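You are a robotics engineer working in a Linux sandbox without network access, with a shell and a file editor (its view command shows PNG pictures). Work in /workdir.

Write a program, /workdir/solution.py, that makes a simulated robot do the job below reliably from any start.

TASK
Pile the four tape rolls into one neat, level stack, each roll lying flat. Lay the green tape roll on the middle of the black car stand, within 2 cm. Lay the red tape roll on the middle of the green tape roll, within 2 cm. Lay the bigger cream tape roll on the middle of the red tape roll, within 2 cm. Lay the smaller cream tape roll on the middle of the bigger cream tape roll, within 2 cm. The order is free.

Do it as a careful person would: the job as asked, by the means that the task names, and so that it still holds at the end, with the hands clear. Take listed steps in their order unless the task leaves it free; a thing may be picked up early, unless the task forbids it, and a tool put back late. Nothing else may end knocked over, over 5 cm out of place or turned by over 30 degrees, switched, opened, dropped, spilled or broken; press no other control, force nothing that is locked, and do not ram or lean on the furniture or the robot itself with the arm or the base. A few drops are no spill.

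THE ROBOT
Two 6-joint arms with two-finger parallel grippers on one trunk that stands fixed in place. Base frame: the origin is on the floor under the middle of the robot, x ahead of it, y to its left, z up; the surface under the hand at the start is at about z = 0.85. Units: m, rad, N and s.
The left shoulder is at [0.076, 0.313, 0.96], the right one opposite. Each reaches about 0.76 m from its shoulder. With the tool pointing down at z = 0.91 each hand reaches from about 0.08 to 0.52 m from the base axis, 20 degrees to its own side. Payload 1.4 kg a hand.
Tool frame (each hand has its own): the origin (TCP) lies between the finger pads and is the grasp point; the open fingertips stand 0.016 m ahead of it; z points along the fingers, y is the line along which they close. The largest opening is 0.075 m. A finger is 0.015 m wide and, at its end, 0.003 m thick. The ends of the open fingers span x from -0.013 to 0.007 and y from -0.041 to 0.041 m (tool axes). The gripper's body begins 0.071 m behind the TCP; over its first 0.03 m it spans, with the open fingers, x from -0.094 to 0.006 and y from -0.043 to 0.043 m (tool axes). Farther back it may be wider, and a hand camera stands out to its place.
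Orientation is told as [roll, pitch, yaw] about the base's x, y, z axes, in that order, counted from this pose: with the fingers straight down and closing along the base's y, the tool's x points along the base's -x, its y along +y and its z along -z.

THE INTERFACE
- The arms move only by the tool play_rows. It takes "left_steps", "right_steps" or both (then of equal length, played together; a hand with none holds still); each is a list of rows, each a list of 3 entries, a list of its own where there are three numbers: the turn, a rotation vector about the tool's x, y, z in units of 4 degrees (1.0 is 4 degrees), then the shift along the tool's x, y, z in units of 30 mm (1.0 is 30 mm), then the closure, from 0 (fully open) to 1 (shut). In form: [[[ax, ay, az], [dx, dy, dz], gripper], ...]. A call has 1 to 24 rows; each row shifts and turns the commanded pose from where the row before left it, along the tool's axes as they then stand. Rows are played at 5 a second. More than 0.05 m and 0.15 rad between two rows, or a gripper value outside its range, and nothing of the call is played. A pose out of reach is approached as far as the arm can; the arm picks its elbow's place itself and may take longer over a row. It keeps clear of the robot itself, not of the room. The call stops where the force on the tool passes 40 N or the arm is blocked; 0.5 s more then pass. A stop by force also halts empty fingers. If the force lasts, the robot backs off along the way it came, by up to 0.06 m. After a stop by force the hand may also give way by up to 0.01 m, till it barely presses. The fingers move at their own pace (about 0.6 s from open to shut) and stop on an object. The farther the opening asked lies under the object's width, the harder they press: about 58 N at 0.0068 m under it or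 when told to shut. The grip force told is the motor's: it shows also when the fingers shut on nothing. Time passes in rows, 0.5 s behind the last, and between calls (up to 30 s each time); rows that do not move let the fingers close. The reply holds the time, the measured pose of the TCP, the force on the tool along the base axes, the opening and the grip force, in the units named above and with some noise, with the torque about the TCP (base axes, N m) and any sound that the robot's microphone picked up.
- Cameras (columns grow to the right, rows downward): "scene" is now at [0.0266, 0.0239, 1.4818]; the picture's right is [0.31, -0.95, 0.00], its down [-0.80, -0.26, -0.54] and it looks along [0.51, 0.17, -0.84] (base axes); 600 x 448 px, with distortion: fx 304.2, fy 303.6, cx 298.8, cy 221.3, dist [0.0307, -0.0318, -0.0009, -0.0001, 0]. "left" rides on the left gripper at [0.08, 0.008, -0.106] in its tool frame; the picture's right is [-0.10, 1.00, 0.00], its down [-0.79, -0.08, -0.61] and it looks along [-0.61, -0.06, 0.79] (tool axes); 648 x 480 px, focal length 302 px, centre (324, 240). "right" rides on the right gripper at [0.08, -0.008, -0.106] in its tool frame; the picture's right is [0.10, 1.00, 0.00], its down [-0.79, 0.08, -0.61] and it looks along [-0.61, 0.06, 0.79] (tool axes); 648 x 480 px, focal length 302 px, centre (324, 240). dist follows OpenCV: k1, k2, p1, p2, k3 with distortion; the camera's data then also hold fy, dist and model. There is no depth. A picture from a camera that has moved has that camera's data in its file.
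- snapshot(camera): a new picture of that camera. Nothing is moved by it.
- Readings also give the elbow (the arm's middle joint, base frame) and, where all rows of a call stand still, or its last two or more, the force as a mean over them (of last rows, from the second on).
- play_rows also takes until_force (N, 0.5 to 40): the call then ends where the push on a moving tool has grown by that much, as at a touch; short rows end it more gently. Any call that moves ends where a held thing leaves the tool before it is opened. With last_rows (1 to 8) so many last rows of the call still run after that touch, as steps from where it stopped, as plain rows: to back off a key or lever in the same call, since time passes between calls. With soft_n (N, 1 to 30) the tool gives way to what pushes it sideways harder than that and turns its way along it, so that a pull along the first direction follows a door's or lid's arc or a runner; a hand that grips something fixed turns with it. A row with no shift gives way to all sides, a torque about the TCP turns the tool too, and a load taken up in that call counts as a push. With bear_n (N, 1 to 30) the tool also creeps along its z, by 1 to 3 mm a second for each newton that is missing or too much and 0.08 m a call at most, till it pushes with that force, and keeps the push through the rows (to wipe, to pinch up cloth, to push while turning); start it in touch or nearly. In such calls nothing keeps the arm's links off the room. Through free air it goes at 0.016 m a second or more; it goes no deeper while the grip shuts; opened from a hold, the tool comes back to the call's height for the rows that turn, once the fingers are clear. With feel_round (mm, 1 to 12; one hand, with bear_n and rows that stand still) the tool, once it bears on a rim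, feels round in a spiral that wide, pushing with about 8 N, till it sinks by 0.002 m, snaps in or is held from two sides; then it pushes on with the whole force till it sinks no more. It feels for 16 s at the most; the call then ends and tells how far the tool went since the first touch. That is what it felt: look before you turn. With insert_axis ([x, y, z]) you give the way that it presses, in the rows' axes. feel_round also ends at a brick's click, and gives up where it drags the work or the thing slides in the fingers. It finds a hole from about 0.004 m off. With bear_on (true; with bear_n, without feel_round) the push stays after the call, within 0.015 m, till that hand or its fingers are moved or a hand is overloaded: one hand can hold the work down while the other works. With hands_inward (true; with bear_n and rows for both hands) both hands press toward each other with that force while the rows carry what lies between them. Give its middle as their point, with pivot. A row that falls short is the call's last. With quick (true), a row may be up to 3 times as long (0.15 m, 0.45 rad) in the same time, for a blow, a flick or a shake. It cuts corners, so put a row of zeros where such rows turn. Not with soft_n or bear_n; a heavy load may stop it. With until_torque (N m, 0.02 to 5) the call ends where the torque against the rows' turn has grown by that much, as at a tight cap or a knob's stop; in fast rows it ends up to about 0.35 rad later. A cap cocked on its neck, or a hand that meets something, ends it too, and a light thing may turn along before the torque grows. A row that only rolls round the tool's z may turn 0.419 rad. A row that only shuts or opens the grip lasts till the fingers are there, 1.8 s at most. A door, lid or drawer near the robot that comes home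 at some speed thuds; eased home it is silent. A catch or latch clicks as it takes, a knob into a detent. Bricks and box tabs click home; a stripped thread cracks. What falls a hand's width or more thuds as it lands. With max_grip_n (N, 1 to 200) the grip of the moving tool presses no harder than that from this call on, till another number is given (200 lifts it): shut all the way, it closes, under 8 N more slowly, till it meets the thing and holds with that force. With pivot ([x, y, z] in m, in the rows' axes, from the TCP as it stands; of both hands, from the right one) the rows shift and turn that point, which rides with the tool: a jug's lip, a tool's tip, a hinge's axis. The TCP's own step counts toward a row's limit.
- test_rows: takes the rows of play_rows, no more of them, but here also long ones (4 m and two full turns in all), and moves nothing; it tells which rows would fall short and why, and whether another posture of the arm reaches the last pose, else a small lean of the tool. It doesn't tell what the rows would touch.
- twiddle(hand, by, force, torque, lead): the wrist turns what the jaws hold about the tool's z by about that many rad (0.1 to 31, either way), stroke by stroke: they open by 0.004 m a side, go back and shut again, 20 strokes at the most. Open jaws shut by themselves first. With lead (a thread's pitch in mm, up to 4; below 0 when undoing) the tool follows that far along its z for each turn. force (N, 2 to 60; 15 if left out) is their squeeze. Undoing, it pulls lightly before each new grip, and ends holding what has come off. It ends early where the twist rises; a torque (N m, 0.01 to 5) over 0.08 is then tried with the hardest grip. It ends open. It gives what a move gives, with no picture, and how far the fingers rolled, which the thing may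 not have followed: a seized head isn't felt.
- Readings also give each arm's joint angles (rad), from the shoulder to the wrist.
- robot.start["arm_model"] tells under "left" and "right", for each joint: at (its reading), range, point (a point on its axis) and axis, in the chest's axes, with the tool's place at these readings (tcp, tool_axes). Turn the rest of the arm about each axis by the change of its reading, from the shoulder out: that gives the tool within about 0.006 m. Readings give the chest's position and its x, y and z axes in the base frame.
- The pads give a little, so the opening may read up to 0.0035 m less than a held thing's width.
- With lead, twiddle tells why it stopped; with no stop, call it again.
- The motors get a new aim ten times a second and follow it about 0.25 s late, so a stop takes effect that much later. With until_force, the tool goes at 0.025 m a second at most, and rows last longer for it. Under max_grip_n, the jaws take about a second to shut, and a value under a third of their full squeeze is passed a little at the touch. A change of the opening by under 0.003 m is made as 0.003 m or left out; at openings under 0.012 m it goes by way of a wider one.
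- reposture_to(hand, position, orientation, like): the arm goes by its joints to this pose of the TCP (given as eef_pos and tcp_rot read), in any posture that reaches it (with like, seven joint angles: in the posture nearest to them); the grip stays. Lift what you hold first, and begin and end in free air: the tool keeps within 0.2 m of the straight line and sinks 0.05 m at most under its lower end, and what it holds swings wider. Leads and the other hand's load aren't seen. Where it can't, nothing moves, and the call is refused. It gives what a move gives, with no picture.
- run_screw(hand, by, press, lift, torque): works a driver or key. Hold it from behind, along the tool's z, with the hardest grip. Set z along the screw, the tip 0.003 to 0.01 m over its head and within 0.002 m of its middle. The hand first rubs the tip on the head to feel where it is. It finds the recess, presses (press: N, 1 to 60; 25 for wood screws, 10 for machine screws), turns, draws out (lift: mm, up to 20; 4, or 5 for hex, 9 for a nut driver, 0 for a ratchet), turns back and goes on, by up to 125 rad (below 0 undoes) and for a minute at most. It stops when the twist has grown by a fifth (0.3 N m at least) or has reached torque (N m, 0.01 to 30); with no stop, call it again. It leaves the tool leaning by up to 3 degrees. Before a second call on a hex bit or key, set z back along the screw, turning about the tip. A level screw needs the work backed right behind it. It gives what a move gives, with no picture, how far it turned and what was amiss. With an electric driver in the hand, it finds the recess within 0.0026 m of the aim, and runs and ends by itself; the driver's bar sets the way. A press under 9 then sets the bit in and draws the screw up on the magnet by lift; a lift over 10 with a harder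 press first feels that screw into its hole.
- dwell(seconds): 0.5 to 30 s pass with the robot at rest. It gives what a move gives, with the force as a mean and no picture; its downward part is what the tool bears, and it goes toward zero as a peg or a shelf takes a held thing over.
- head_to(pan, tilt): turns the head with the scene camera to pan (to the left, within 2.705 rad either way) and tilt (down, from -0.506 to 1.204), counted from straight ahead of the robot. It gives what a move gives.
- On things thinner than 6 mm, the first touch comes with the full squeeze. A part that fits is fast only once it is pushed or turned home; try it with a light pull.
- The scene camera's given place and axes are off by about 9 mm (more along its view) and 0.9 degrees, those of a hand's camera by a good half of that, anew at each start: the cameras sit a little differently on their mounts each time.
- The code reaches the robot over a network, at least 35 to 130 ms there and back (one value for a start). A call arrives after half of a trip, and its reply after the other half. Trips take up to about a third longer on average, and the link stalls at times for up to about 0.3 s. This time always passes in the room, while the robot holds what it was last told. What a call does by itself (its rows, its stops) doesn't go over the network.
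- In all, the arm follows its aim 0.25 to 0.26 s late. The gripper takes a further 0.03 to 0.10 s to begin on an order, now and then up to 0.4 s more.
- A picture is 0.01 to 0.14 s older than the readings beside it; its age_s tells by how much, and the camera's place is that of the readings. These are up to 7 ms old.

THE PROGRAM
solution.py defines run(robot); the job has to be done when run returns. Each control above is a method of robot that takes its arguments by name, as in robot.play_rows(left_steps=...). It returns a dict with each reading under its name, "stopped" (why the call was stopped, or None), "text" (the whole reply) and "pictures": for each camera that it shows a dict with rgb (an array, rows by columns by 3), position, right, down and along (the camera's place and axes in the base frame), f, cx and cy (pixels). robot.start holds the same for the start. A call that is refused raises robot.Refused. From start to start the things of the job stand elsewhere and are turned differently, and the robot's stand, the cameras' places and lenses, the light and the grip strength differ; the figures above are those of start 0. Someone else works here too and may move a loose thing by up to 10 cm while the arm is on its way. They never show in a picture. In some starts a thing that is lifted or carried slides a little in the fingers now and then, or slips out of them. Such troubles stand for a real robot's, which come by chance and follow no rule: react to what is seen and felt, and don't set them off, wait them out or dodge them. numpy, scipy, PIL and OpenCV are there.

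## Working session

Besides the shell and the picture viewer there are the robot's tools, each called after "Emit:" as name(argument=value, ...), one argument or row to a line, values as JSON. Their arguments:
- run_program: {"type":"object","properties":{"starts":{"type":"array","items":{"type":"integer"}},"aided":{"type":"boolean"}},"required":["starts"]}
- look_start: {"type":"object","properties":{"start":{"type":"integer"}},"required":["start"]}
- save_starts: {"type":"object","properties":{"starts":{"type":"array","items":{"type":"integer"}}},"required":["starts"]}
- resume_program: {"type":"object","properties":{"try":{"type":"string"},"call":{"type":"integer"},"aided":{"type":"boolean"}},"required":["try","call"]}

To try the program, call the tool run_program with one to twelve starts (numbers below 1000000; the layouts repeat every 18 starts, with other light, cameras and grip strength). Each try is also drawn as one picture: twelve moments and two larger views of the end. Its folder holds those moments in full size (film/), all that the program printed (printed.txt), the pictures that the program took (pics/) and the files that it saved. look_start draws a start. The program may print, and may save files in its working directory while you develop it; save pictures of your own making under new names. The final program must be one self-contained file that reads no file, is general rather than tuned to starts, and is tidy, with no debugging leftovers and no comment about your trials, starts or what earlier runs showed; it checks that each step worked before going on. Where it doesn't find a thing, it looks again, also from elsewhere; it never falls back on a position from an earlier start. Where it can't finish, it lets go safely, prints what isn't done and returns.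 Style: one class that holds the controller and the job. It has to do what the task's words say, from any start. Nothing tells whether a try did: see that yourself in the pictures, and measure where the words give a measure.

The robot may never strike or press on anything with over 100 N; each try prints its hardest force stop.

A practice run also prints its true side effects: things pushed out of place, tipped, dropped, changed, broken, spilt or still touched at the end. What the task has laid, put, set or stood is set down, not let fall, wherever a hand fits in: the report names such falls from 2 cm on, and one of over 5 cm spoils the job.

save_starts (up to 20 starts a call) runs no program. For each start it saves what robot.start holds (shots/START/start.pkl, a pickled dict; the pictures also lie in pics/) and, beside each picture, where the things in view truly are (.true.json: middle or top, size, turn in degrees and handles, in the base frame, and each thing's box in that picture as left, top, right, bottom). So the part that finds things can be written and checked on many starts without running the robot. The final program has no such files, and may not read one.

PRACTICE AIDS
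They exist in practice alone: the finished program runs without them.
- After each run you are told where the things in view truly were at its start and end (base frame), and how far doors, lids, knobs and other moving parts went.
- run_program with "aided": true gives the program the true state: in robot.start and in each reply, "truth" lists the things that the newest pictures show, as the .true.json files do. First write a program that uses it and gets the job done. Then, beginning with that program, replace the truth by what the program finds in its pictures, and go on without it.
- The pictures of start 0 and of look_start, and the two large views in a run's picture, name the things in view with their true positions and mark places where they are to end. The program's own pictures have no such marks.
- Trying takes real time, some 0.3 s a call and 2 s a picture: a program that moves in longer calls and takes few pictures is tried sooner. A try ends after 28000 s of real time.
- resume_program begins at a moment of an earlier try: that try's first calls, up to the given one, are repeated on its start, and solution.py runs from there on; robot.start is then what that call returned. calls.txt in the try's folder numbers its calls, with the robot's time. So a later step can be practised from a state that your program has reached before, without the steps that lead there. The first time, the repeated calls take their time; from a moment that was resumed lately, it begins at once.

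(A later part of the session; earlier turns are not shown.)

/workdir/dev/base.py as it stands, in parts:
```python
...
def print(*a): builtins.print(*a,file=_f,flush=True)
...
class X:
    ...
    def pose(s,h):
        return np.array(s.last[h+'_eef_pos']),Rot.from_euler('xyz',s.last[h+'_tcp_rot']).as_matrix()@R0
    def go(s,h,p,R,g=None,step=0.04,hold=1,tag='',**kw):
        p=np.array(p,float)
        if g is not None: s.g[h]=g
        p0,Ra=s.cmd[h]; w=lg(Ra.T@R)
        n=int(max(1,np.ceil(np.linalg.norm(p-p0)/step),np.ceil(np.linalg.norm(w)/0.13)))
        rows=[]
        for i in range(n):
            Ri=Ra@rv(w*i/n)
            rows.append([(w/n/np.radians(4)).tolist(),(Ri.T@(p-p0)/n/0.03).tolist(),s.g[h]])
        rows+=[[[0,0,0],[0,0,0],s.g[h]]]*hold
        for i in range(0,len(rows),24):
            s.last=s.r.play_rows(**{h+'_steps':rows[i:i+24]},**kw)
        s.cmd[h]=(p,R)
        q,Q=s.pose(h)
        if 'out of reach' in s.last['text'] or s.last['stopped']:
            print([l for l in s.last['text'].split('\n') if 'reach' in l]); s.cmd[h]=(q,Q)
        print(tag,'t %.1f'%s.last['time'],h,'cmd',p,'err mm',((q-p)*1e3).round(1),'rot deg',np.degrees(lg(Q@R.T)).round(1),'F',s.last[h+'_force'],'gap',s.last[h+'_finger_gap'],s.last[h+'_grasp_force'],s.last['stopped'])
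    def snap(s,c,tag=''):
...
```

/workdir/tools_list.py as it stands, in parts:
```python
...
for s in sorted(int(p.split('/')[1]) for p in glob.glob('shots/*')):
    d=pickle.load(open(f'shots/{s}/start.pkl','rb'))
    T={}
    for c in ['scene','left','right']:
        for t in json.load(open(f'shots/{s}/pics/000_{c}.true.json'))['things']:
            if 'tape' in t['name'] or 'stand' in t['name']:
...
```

```bash
cd /workdir; grep -v '^ t' runs/003_start0/out.txt | sed 's/ left cmd//; s/gap 0.075//; s/None//' | cut -c1-140; python3 -c "
import pickle,cv2,numpy as np
L={l['tag']:l['reply']['pictures'][l['cam']]['rgb'][...,::-1] for l in pickle.load(open('runs/003_start0/log.pkl','rb'))}
g=lambda a:(255*(a/255.)**0.6).astype(np.uint8)
ims=[g(L[k]) for k in ['gap0','gap0.5','gap1','side','side30','touch45']]
cv2.imwrite(f'/tmp/h.png',np.vstack([np.hstack(ims[:3]),np.hstack(ims[3:])]))
"
```

```text
['right hand out of reach, approached as far as the arm can: row 4 (row 4: joint 4 at its end (1 is at the shoulder); short by 0.005 m and 0
['left hand out of reach, approached as far as the arm can: row 6 (row 6: joint 4 at its end (1 is at the shoulder); short by 0.012 m and 0.
tilt0 t 31.9 [0.44  0.36  0.885] err mm [2.9 2.2 5. ] rot deg [ 0.7 -1.   0.5] F [-0.1, -0.3, 0.7] gap 0.0748 0.1 
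tilt0 t 32.9 [0.44  0.36  0.878] err mm [2.8 2.2 6.5] rot deg [ 0.7 -1.   0.5] F [-0.4, -0.4, 2.0] gap 0.0748 0.0 
tilt0 t 33.9 [0.44  0.36  0.872] err mm [3.4 2.1 5.3] rot deg [ 0.7 -1.   0.5] F [-0.5, -0.7, 1.7] gap 0.0748 0.0 
tilt0 t 34.9 [0.44  0.36  0.868] err mm [4.3 1.7 6.6] rot deg [ 0.7 -1.1  0.4] F [-0.3, -0.3, 1.1] gap 0.0748 0.0 
tilt0 t 35.9 [0.44  0.36  0.864] err mm [3.  1.8 6.2] rot deg [ 0.7 -0.9  0.4] F [-0.7, 0.2, 1.3] gap 0.0748 0.1 
tilt0 t 36.9 [0.44 0.36 0.86] err mm [3.9 1.7 6.2] rot deg [ 0.7 -1.   0.4] F [-2.0, -0.5, 0.1] gap 0.0748 0.0 
tilt0 t 37.9 [0.44  0.36  0.856] err mm [ 4.1  1.7 10.1] rot deg [ 0.7 -1.1  0.4] F [3.1, 0.9, 4.7] gap 0.0748 0.0 
tilt30 t 43.4 [0.44  0.36  0.885] err mm [3.2 0.1 3.3] rot deg [ 0.5 -0.6  0.3] F [-0.1, -0.1, 1.7] gap 0.0748 0.1 
tilt30 t 44.5 [0.44  0.36  0.878] err mm [3.1 0.4 4.2] rot deg [ 0.5 -0.6  0.3] F [0.4, -0.4, 1.5] gap 0.0748 0.0 
tilt30 t 45.5 [0.44  0.36  0.872] err mm [3.  0.3 4.5] rot deg [ 0.5 -0.7  0.3] F [-0.3, 0.5, 1.2] gap 0.0748 0.0 
tilt30 t 46.5 [0.44  0.36  0.868] err mm [3.2 0.6 4.4] rot deg [ 0.5 -0.7  0.3] F [0.4, -0.1, 2.9] gap 0.0748 0.0 
tilt30 t 47.5 [0.44  0.36  0.864] err mm [3.7 1.  3.2] rot deg [ 0.5 -0.6  0.4] F [0.4, 0.4, 1.5] gap 0.0748 0.1 
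tilt30 t 48.5 [0.44 0.36 0.86] err mm [3.7 1.1 6.8] rot deg [ 0.4 -0.6  0.4] F [-0.8, -0.9, 4.1] gap 0.0748 0.2 
tilt30 t 49.5 [0.44  0.36  0.856] err mm [ 3.6  0.7 10.6] rot deg [ 0.2 -0.7  0.3] F [-0.7, -0.6, 7.0] gap 0.0748 0.0 
tilt45 t 54.7 [0.44  0.36  0.885] err mm [2.6 2.1 4.6] rot deg [ 0.9 -0.3  0.2] F [0.2, -0.4, 2.5] gap 0.0748 0.1 
tilt45 t 55.7 [0.44  0.36  0.878] err mm [1.9 2.2 5.3] rot deg [ 0.9 -0.3  0.2] F [0.3, -0.5, 1.8] gap 0.0748 0.1 
tilt45 t 56.7 [0.44  0.36  0.872] err mm [2.6 1.8 4.7] rot deg [ 0.9 -0.3  0.2] F [0.1, -0.1, 2.4] gap 0.0748 0.0 
tilt45 t 57.7 [0.44  0.36  0.868] err mm [2.3 2.  4.4] rot deg [ 0.8 -0.3  0.3] F [-2.8, -1.2, 1.6] gap 0.0748 0.1 
tilt45 t 58.7 [0.44  0.36  0.864] err mm [3.4 1.8 4.8] rot deg [ 0.9 -0.4  0.2] F [0.0, 0.4, 2.0] gap 0.0748 0.0 
tilt45 t 59.7 [0.44 0.36 0.86] err mm [3.7 2.2 6.7] rot deg [ 0.9 -0.7  0.2] F [-0.1, -1.0, 2.9] gap 0.0748 0.1 
tilt45 t 60.7 [0.44  0.36  0.856] err mm [ 4.1  1.8 10. ] rot deg [ 0.8 -0.8  0.2] F [-2.7, 0.4, 5.2] gap 0.0748 0.0 
tilt58 t 65.6 [0.44 0.36 0.9 ] err mm [2.7 0.6 5.3] rot deg [ 0.8 -0.3  0. ] F [-0.2, -1.0, 1.6] gap 0.0748 0.1 
tilt58 t 66.6 [0.44 0.36 0.89] err mm [3.1 1.3 4.5] rot deg [ 0.8 -0.2  0. ] F [0.2, -0.6, 1.9] gap 0.0748 0.0 
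tilt58 t 67.6 [0.44  0.36  0.885] err mm [2.5 1.  4.5] rot deg [ 0.8 -0.3  0. ] F [0.5, -0.5, 2.8] gap 0.0748 0.1 
tilt58 t 68.6 [0.44 0.36 0.88] err mm [2.2 1.  5.5] rot deg [ 0.8 -0.3  0. ] F [-0.5, -0.5, 1.4] gap 0.0748 0.1 
tilt58 t 69.6 [0.44  0.36  0.875] err mm [1.8 1.1 5.3] rot deg [ 0.8 -0.3  0. ] F [0.4, -1.0, 2.5] gap 0.0748 0.1 
tilt58 t 70.6 [0.44 0.36 0.87] err mm [2.8 1.3 5. ] rot deg [ 0.9 -0.4  0.1] F [0.1, 0.0, 2.6] gap 0.0748 0.0 
tilt58 t 71.7 [0.44  0.36  0.865] err mm [2.5 1.8 4.8] rot deg [ 0.8 -0.3  0.2] F [0.9, 0.2, 2.4] gap 0.0748 0.0 
tilt58 t 72.7 [0.44 0.36 0.86] err mm [3.4 2.1 5. ] rot deg [ 0.8 -0.4  0.1] F [-0.3, 0.0, 2.5] gap 0.0748 0.0 
```

View /tmp/h.png

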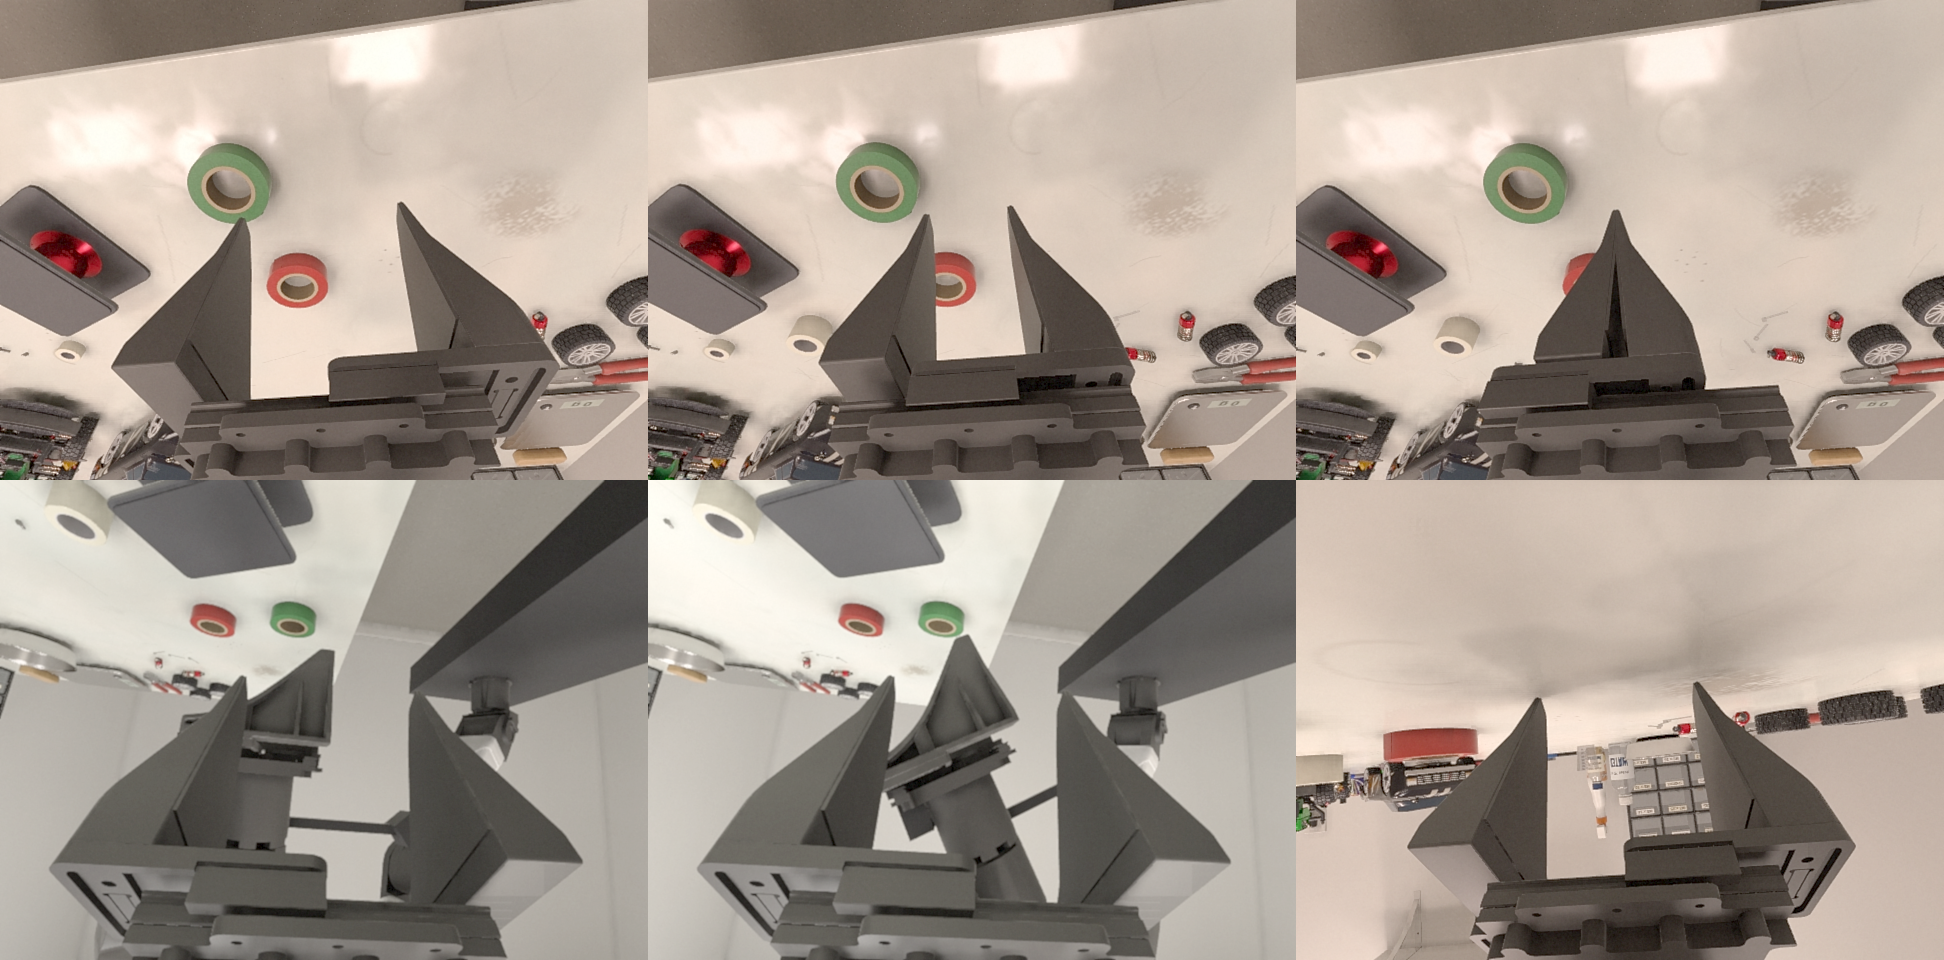

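```bash
cd /workdir; python3 -c "
import pickle,cv2,numpy as np
LL=pickle.load(open('runs/003_start0/log.pkl','rb'))
L={l['tag']:l['reply']['pictures'][l['cam']]['rgb'][...,::-1] for l in LL}
print([l['reply']['pictures'][l['cam']]['position'] for l in LL[-3:]])
g=lambda a:(255*(a/255.)**0.6).astype(np.uint8)
z=lambda a,x,y,w,f:cv2.resize(a[y:y+w,x:x+w],None,fx=f,fy=f,interpolation=cv2.INTER_CUBIC)
M={l['tag']:l['reply']['pictures'][l['cam']]['rgb'][...,::-1] for l in pickle.load(open('runs/002_start0/log.pkl','rb'))}
top=np.hstack([L['touch58'][:,84:564],z(g(L['side']),230,150,120,4),z(g(L['gap0']),220,195,40,12)])
bot=np.hstack([z(M['mask0.07'],266,155,80,6),z(M['lin0.04'],312,155,80,6),z(M['green0.05'],260,105,120,4)])
cv2.imwrite(f'/tmp/h.png',np.vstack([top,bot]))
"
```

```text
[array([0.3121, 0.3678, 0.8838]), array([0.3109, 0.3687, 0.8536]), array([0.0266, 0.0239, 1.4818])]
```

View /tmp/h.png

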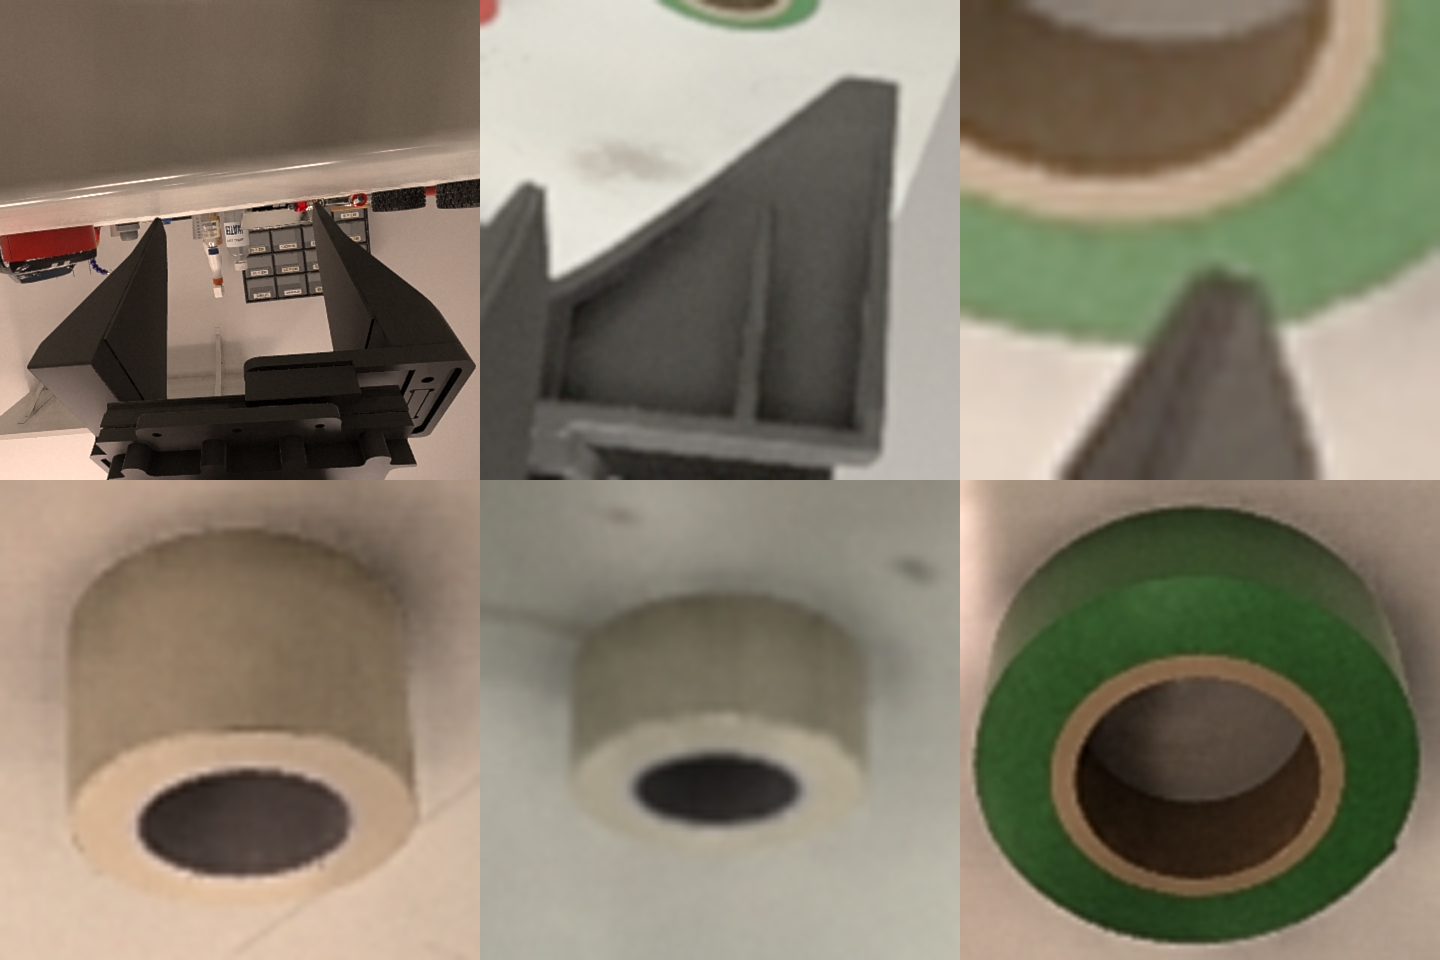

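```bash
cd /workdir; cat > dev/calib.py <<'E'
"""offline: joint fit of camera pose and shapes, objects at their true places"""
import numpy as np, cv2, pickle, json
from scipy.spatial.transform import Rotation as Rot
from scipy.ndimage import map_coordinates
np.set_printoptions(precision=4,suppress=True,linewidth=160)
def rv(v): return Rot.from_rotvec(v).as_matrix()
def proj(cam,P):
    q=(P-cam['p'])@cam['R'].T
    return q[...,:2]/q[...,2:]*cam['f']+cam['c']
def mk(p): return dict(p=np.array(p['position']),R=np.array([p['right'],p['down'],p['along']]),f=p['f'],c=np.array([p['cx'],p['cy']]),img=p['rgb'].astype(np.float32))
def roll_pts(c,R,H,radii,C,n=48):
    d=C-c; a0=np.arctan2(d[1],d[0]); al=np.arccos(min(1,R/np.hypot(d[0],d[1])))
    ph=np.linspace(-np.pi,np.pi,n,endpoint=False)+0.01
    e=np.c_[np.cos(a0+ph),np.sin(a0+ph),0*ph]; t=np.c_[-e[:,1],e[:,0],0*ph]; z=np.array([0,0,1.])
    near=np.abs(ph)<al
    P=[c+e*R+z*H/2,(c+e*R-z*H/2)[near]];T=[t,t[near]];K=[np.zeros(n),np.ones(near.sum())]
    for s in(-1,1):
        u=np.array([np.cos(a0+s*al),np.sin(a0+s*al),0]);h=np.linspace(-.35,.35,5)[:,None]*H
        P.append(c+u*R+z*h);T.append(np.tile(z,(5,1)));K.append(np.full(5,2))
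    for i,r in enumerate(radii): P.append(c+e*r+z*H/2);T.append(t);K.append(np.full(n,3+i))
    return np.vstack(P),np.vstack(T),np.concatenate(K)
def edges(cam,uv,N,w):
    s=np.arange(-w-1,w+1.01,0.5); X=uv[:,None]+s[None,:,None]*N[:,None]
    im=cam.setdefault('sm',cv2.GaussianBlur(cam['img'],(0,0),0.7))
    v=np.stack([map_coordinates(im[...,k],[X[...,1],X[...,0]],order=1,mode='nearest') for k in range(3)],-1)
    g=np.linalg.norm(v[:,2:]-v[:,:-2],axis=-1); s=s[1:-1]
    i=np.clip((g*np.exp(-.5*(s/w)**2)).argmax(1),1,len(s)-2); r=np.arange(len(i))
    a,b,c=g[r,i-1],g[r,i],g[r,i+1]
    ok=(b>=a)&(b>=c)
    return s[i]+0.25*np.clip((a-c)/np.minimum(a-2*b+c,-1e-6),-2,2),b*ok,v.mean(-1).min(1)
E
cat > dev/c1.py <<'E'
import sys; sys.path.insert(0,'dev')
from calib import *
M={l['tag']:l for l in pickle.load(open('runs/002_start0/log.pkl','rb'))}
ims=[]
for tag in ['green0.15','green0.05','mask0.07','lin0.04','stand0.12','stand0.06']:
    l=M[tag]; cam=mk(l['reply']['pictures'][l['cam']]); im=cv2.resize(cam['img'][...,::-1].astype(np.uint8),None,fx=1,fy=1)
    for c,R,H,rad in [([0.419,0.176,0.8595],.031,.019,[.0205,.017]),([0.534,0.21,0.8595],.031,.019,[.0205,.017]),([0.599,0.036,0.864],.02,.028,[.012]),([0.621,-0.097,0.8565],.0135,.013,[.008])]:
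        P,T,K=roll_pts(np.array(c),R,H,rad,cam['p'])
        if ((P-cam['p'])@cam['R'][2]).min()<0.02: continue
        for u in proj(cam,P): cv2.circle(im,tuple(np.round(u).astype(int)),0,(255,0,255))
    ims.append(im)
cv2.imwrite(f'/tmp/h.png',np.vstack([np.hstack(ims[:3]),np.hstack(ims[3:])]))
E
python3 dev/c1.py
```

```text
(no output)
```

View /tmp/h.png

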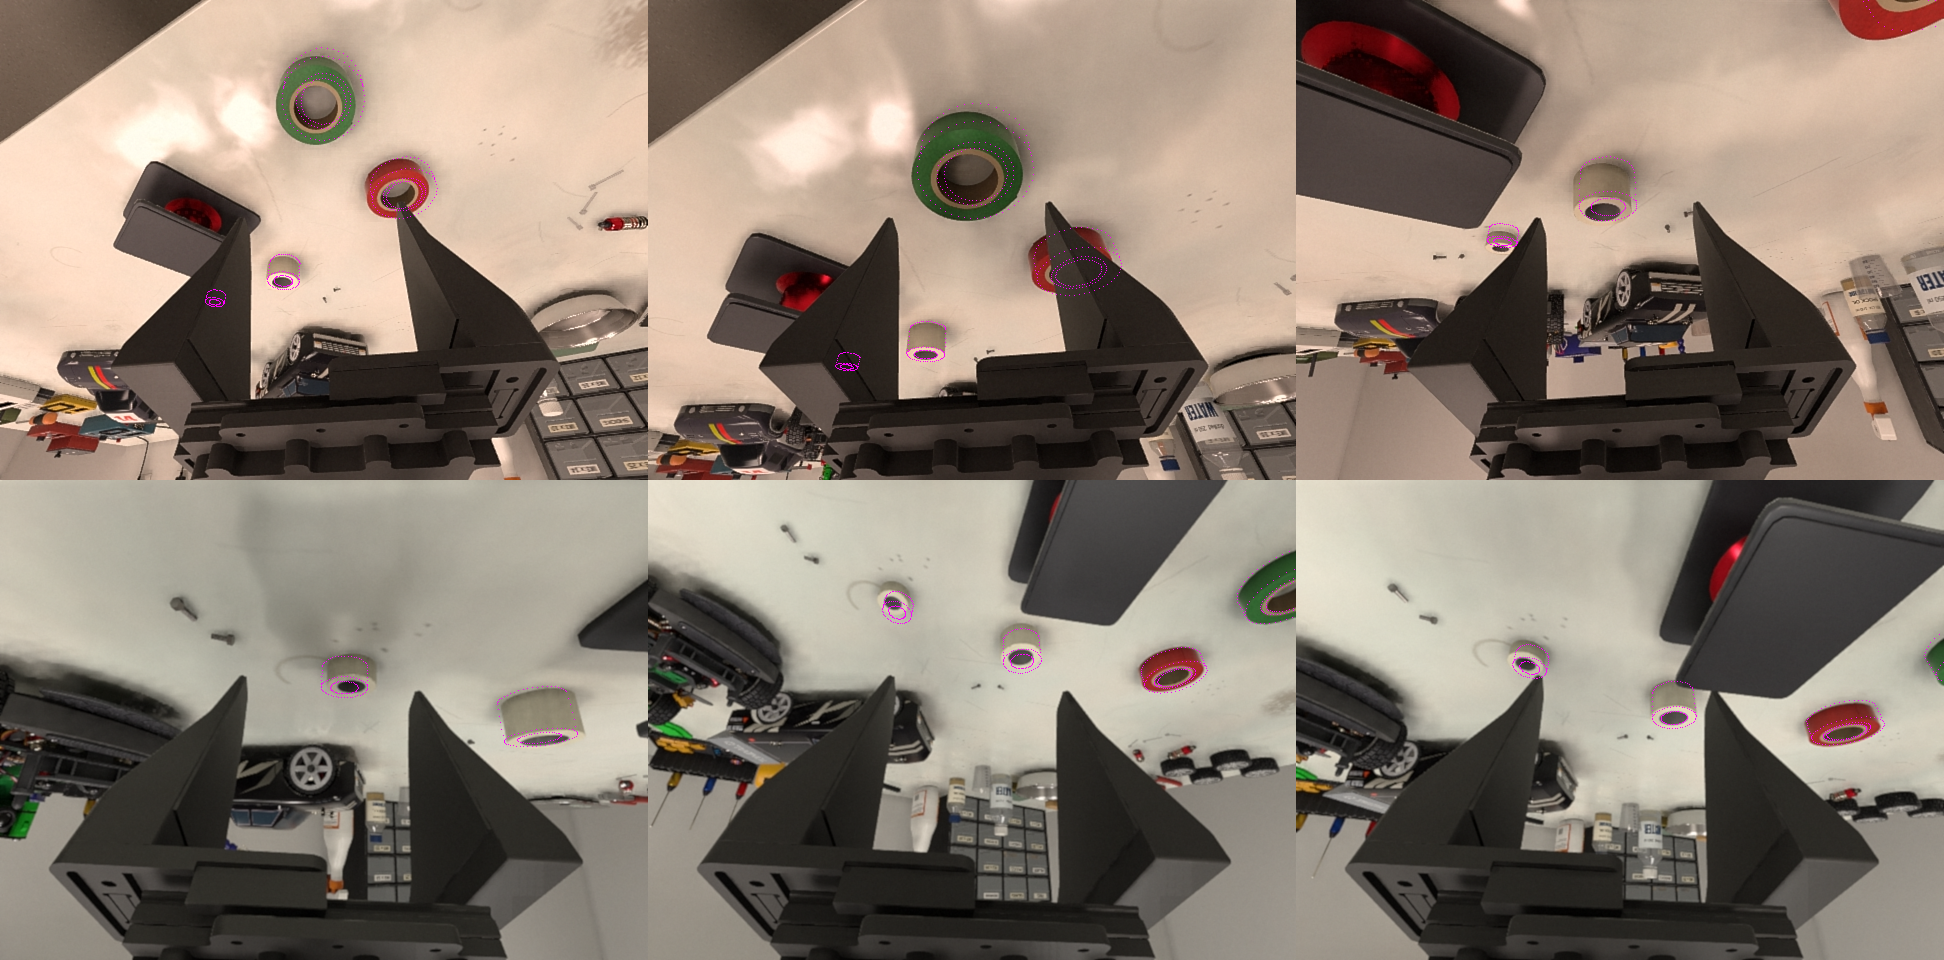

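```bash
cd /workdir; cat > dev/c2.py <<'E'
import sys; sys.path.insert(0,'dev')
from calib import *
from scipy.optimize import least_squares
R0=np.diag([-1.,1,-1])
def finger_mask(cam,tcp,Rt,gap=0.075):
    m=np.zeros(cam['img'].shape[:2],np.uint8)
    F=np.array([[.007,0,.016],[.007,.003,.016],[-.006,0,.016],[.007,.027,-.058],[.007,0,-.058],[-.08,0,-.06],[.007,.016,-.035]])
    for s in(-1,1):
        P=F+[0,gap/2,0]; P=P*[1,s,1]
        cv2.fillConvexPoly(m,cv2.convexHull(proj(cam,tcp+P@Rt.T).astype(np.int32)),1)
    m[345:]=1
    return cv2.dilate(m,np.ones((31,31),np.uint8))
def plate(c,yaw,a,b,r,z0,z1,C,n=14):
    P=[];T=[]
    for k in range(4):
        u=np.array([np.cos(k*np.pi/2),np.sin(k*np.pi/2)]);v=np.array([-u[1],u[0]]);A,B=(a,b) if k%2==0 else (b,a)
        for t in np.linspace(-1,1,n): P.append(u*A+v*t*(B-r));T.append(u)
        w=(u+v)/2**.5;P.append(u*(A-r)+v*(B-r)+w*r);T.append(w)
    Q=rv([0,0,yaw]);P=np.c_[P,np.zeros(len(P))]@Q.T+[c[0],c[1],0];O=np.c_[T,np.zeros(len(P))]@Q.T
    near=((C-P)*O).sum(1)>0
    P[:,2]=np.where(near,z0,z1)
    return P,np.c_[-O[:,1],O[:,0],O[:,2]]
names='iR iH ir1 ir2 mR mH mr lR lH lr ta tb tr tz0 ba bb br bz1'.split()
S0=np.array([.031,.019,.0205,.017,.02,.028,.012,.0135,.013,.008,.052,.038,.008,.894,.062,.048,.01,.855])
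def model(S,things,C):
    P=[];T=[];K=[]
    for j,t in enumerate(things):
        c=np.array(t['centre'],float)
        if t['name']=='car stand':
            p,tt=plate(c,np.radians(t['yaw']),S[10],S[11],S[12],S[13],.902,C);P.append(p);T.append(tt);K.append(np.full(len(p),10))
            p,tt=plate(c,np.radians(t['yaw']),S[14],S[15],S[16],.85,S[17],C);P.append(p);T.append(tt);K.append(np.full(len(p),11))
        else:
            R,H,rad={'i':(S[0],S[1],S[2:4]),'m':(S[4],S[5],S[6:7]),'l':(S[7],S[8],S[9:10])}[t['name'][0]]
            c[2]=.85+H/2
            p,tt,k=roll_pts(c,R,H,rad,C);P.append(p);T.append(tt);K.append(k)
    return np.vstack(P),np.vstack(T),np.concatenate(K)
def things(s): return [t for t in json.load(open(f'shots/{s}/pics/000_scene.true.json'))['things'] if 'tape' in t['name'] or 'stand' in t['name']]
def allthings(s):
    T={}
    for c in['scene','left','right']:
        for t in json.load(open(f'shots/{s}/pics/000_{c}.true.json'))['things']:
            if 'tape' in t['name'] or 'stand' in t['name']: T[tuple(t['centre'])]=t
    return list(T.values())
def posed(cam,x): return dict(cam,p=cam['p']+x[:3],R=cam['R']@rv(x[3:6]).T)
V=[]
for run,tags in(('002',['green0.15','green0.1','green0.05','mask0.12','mask0.07','stand0.12','stand0.06']),('003',['gap0.5','gap1'])):
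    for l in pickle.load(open(f'runs/{run}_start0/log.pkl','rb')):
        if l['tag'] in tags:
            h=l['cam'];V.append((l['tag'],mk(l['reply']['pictures'][h]),l['state'],h,allthings(0)))
for s in range(18):
    d=pickle.load(open(f'shots/{s}/start.pkl','rb'))
    for h in('left','right'):
        if d[h+'_eef_pos'][2]>1 and abs(d[h+'_eef_pos'][1])<.26: V.append((str(s),mk(d['pictures'][h]),d,h,allthings(s)))
S=S0.copy();X=np.zeros((len(V),6));masks=[]
for tag,cam,st,h,th in V:
    masks.append(finger_mask(cam,np.array(st[h+'_eef_pos']),Rot.from_euler('xyz',st[h+'_tcp_rot']).as_matrix()@R0,st[h+'_finger_gap']))
for it,w in enumerate([16,14,12,10,8,6,5,4,3,3,2,2,2,2,2,2]):
    A=np.zeros((len(S)+X.size,)*2);b=np.zeros(len(A));ims=[]
    for i,(tag,cam,st,h,th) in enumerate(V):
        c=posed(cam,X[i]);P,T,K=model(S,th,cam['p']);uv=proj(c,P);t=proj(c,P+1e-4*T)-uv;N=np.c_[-t[:,1],t[:,0]]/np.linalg.norm(t,axis=1)[:,None]
        ok=(uv>3).all(1)&(uv<[644,476]).all(1)&((P-c['p'])@c['R'][2]>.03)
        ui=np.clip(uv,0,[647,479]).astype(int);ok&=masks[i][ui[:,1],ui[:,0]]==0
        for k,o in((10,11),(11,10)):
            m=np.zeros((480,648),np.uint8)
            if (K==o).any() and ((P[K==o]-c['p'])@c['R'][2]).min()>.01: cv2.fillConvexPoly(m,cv2.convexHull(uv[K==o].astype(np.int32)),1)
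            ok&=~((K==k)&(cv2.dilate(m,np.ones((7,7)))[ui[:,1],ui[:,0]]>0))
        if w>5: ok&=~((K==3)|(K==4))
        d,g,_=edges(cam,uv,N,w);W=ok*np.minimum(g/15,1)/(1+(d/(w/4))**2)
        J=np.zeros((len(P),len(A)))
        for k in range(6): e=np.zeros(6);e[k]=1e-5;J[:,len(S)+6*i+k]=((proj(posed(cam,X[i]+e),P)-uv)*N).sum(1)/1e-5
        if w<=4:
          for k in range(len(S)):
            e=np.zeros(len(S));e[k]=1e-6;P2=model(S+e,th,cam['p'])[0]
            if len(P2)==len(P): J[:,k]=np.clip(((proj(c,P2)-uv)*N).sum(1)/1e-6,-1e4,1e4)
        J[~ok]=0
        A+=J.T@(J*W[:,None]);b+=J.T@(W*d)
        im=cam['img'][...,::-1].astype(np.uint8).copy()
        for u in uv[ok]: cv2.circle(im,tuple(np.round(u).astype(int)),0,(255,0,255))
        ims.append(im[:360])
    pr=np.r_[np.full(len(S),1/.002**2),np.tile([1/.005**2]*3+[1/.02**2]*3,len(V))]*(10 if w>5 else 1)
    dx=np.linalg.solve(A+np.diag(pr),b-pr*np.r_[S-S0,X.ravel()]);S+=dx[:len(S)];X+=dx[len(S):].reshape(-1,6)
print(dict(zip(names,S.round(4).tolist())))
for v,x in zip(V,X): print(v[0],v[3],(x[:3]*1e3).round(1),np.degrees(x[3:]).round(1))
ims=[ims[i] for i in (1,4,6,9,10,11,13,16,18)]
cv2.imwrite('/tmp/h.png',np.vstack([np.hstack(ims[k:k+3]) for k in(0,3,6)]))
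E
time python3 dev/c2.py
```

```text
{'iR': 0.0308, 'iH': 0.0186, 'ir1': 0.0205, 'ir2': 0.0171, 'mR': 0.0209, 'mH': 0.0279, 'mr': 0.0127, 'lR': 0.0139, 'lH': 0.0126, 'lr': 0.0076, 'ta': 0.0539, 'tb': 0.0378, 'tr': 0.0073, 'tz0': 0.8949, 'ba': 0.0611, 'bb': 0.047, 'br': 0.0103, 'bz1': 0.8561}
green0.15 left [-5.1  4.1  2.7] [ 1.2 -0.7 -0.7]
green0.1 left [-4.   4.9  2.2] [ 1.1 -0.5 -0.7]
green0.05 left [-3.5  4.7  2.4] [ 1.1 -0.5 -0.7]
mask0.12 left [-5.   4.5  3.4] [ 1.9 -0.3 -0.2]
mask0.07 left [-3.6  5.5  1.2] [ 1.4 -0.3 -0.5]
stand0.12 right [ 8.2 -2.3 -4.9] [ 0.6 -0.8  2. ]
stand0.06 right [-0.4 -3.5 -6.3] [ 0.3 -1.6  1.2]
gap0.5 left [-4.6  3.7  2.9] [ 0.9 -0.4 -1. ]
gap1 left [-3.4  4.   2.5] [ 0.7 -0.1 -1. ]
3 left [ 2.7 -1.5  2.2] [-1.2  0.5  2.7]
4 left [10.9  1.5 -2.9] [ 1.5 -0.3 -1.8]
5 right [ 4.2 -5.2 -5.4] [-3.   0.8  2.1]
6 right [-0.2 -2.7  2.1] [-2.1 -0.3 -0. ]
7 left [-3.6  2.8  7.4] [0.6 1.1 0.9]
8 left [-3.4 -2.5 -1. ] [-1.9 -0.5  0.7]
10 right [ 0.1  5.7 -1.5] [ 0.6  0.8 -2.6]
11 right [-2.  -1.7 -1.3] [-0.2  0.5 -0.5]
14 left [-1.   4.2 -1.3] [0.  0.5 1.6]
15 left [ 3.2  8.  -6.6] [ 1.2  1.3 -1.1]
16 right [ 1.8 -3.1 -3.9] [-1.3  0.7  0.5]
17 left [4.1 9.7 4.3] [-0.   1.8 -1.9]
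real	0m8.635s
user	0m15.896s
sys	0m0.515s
```

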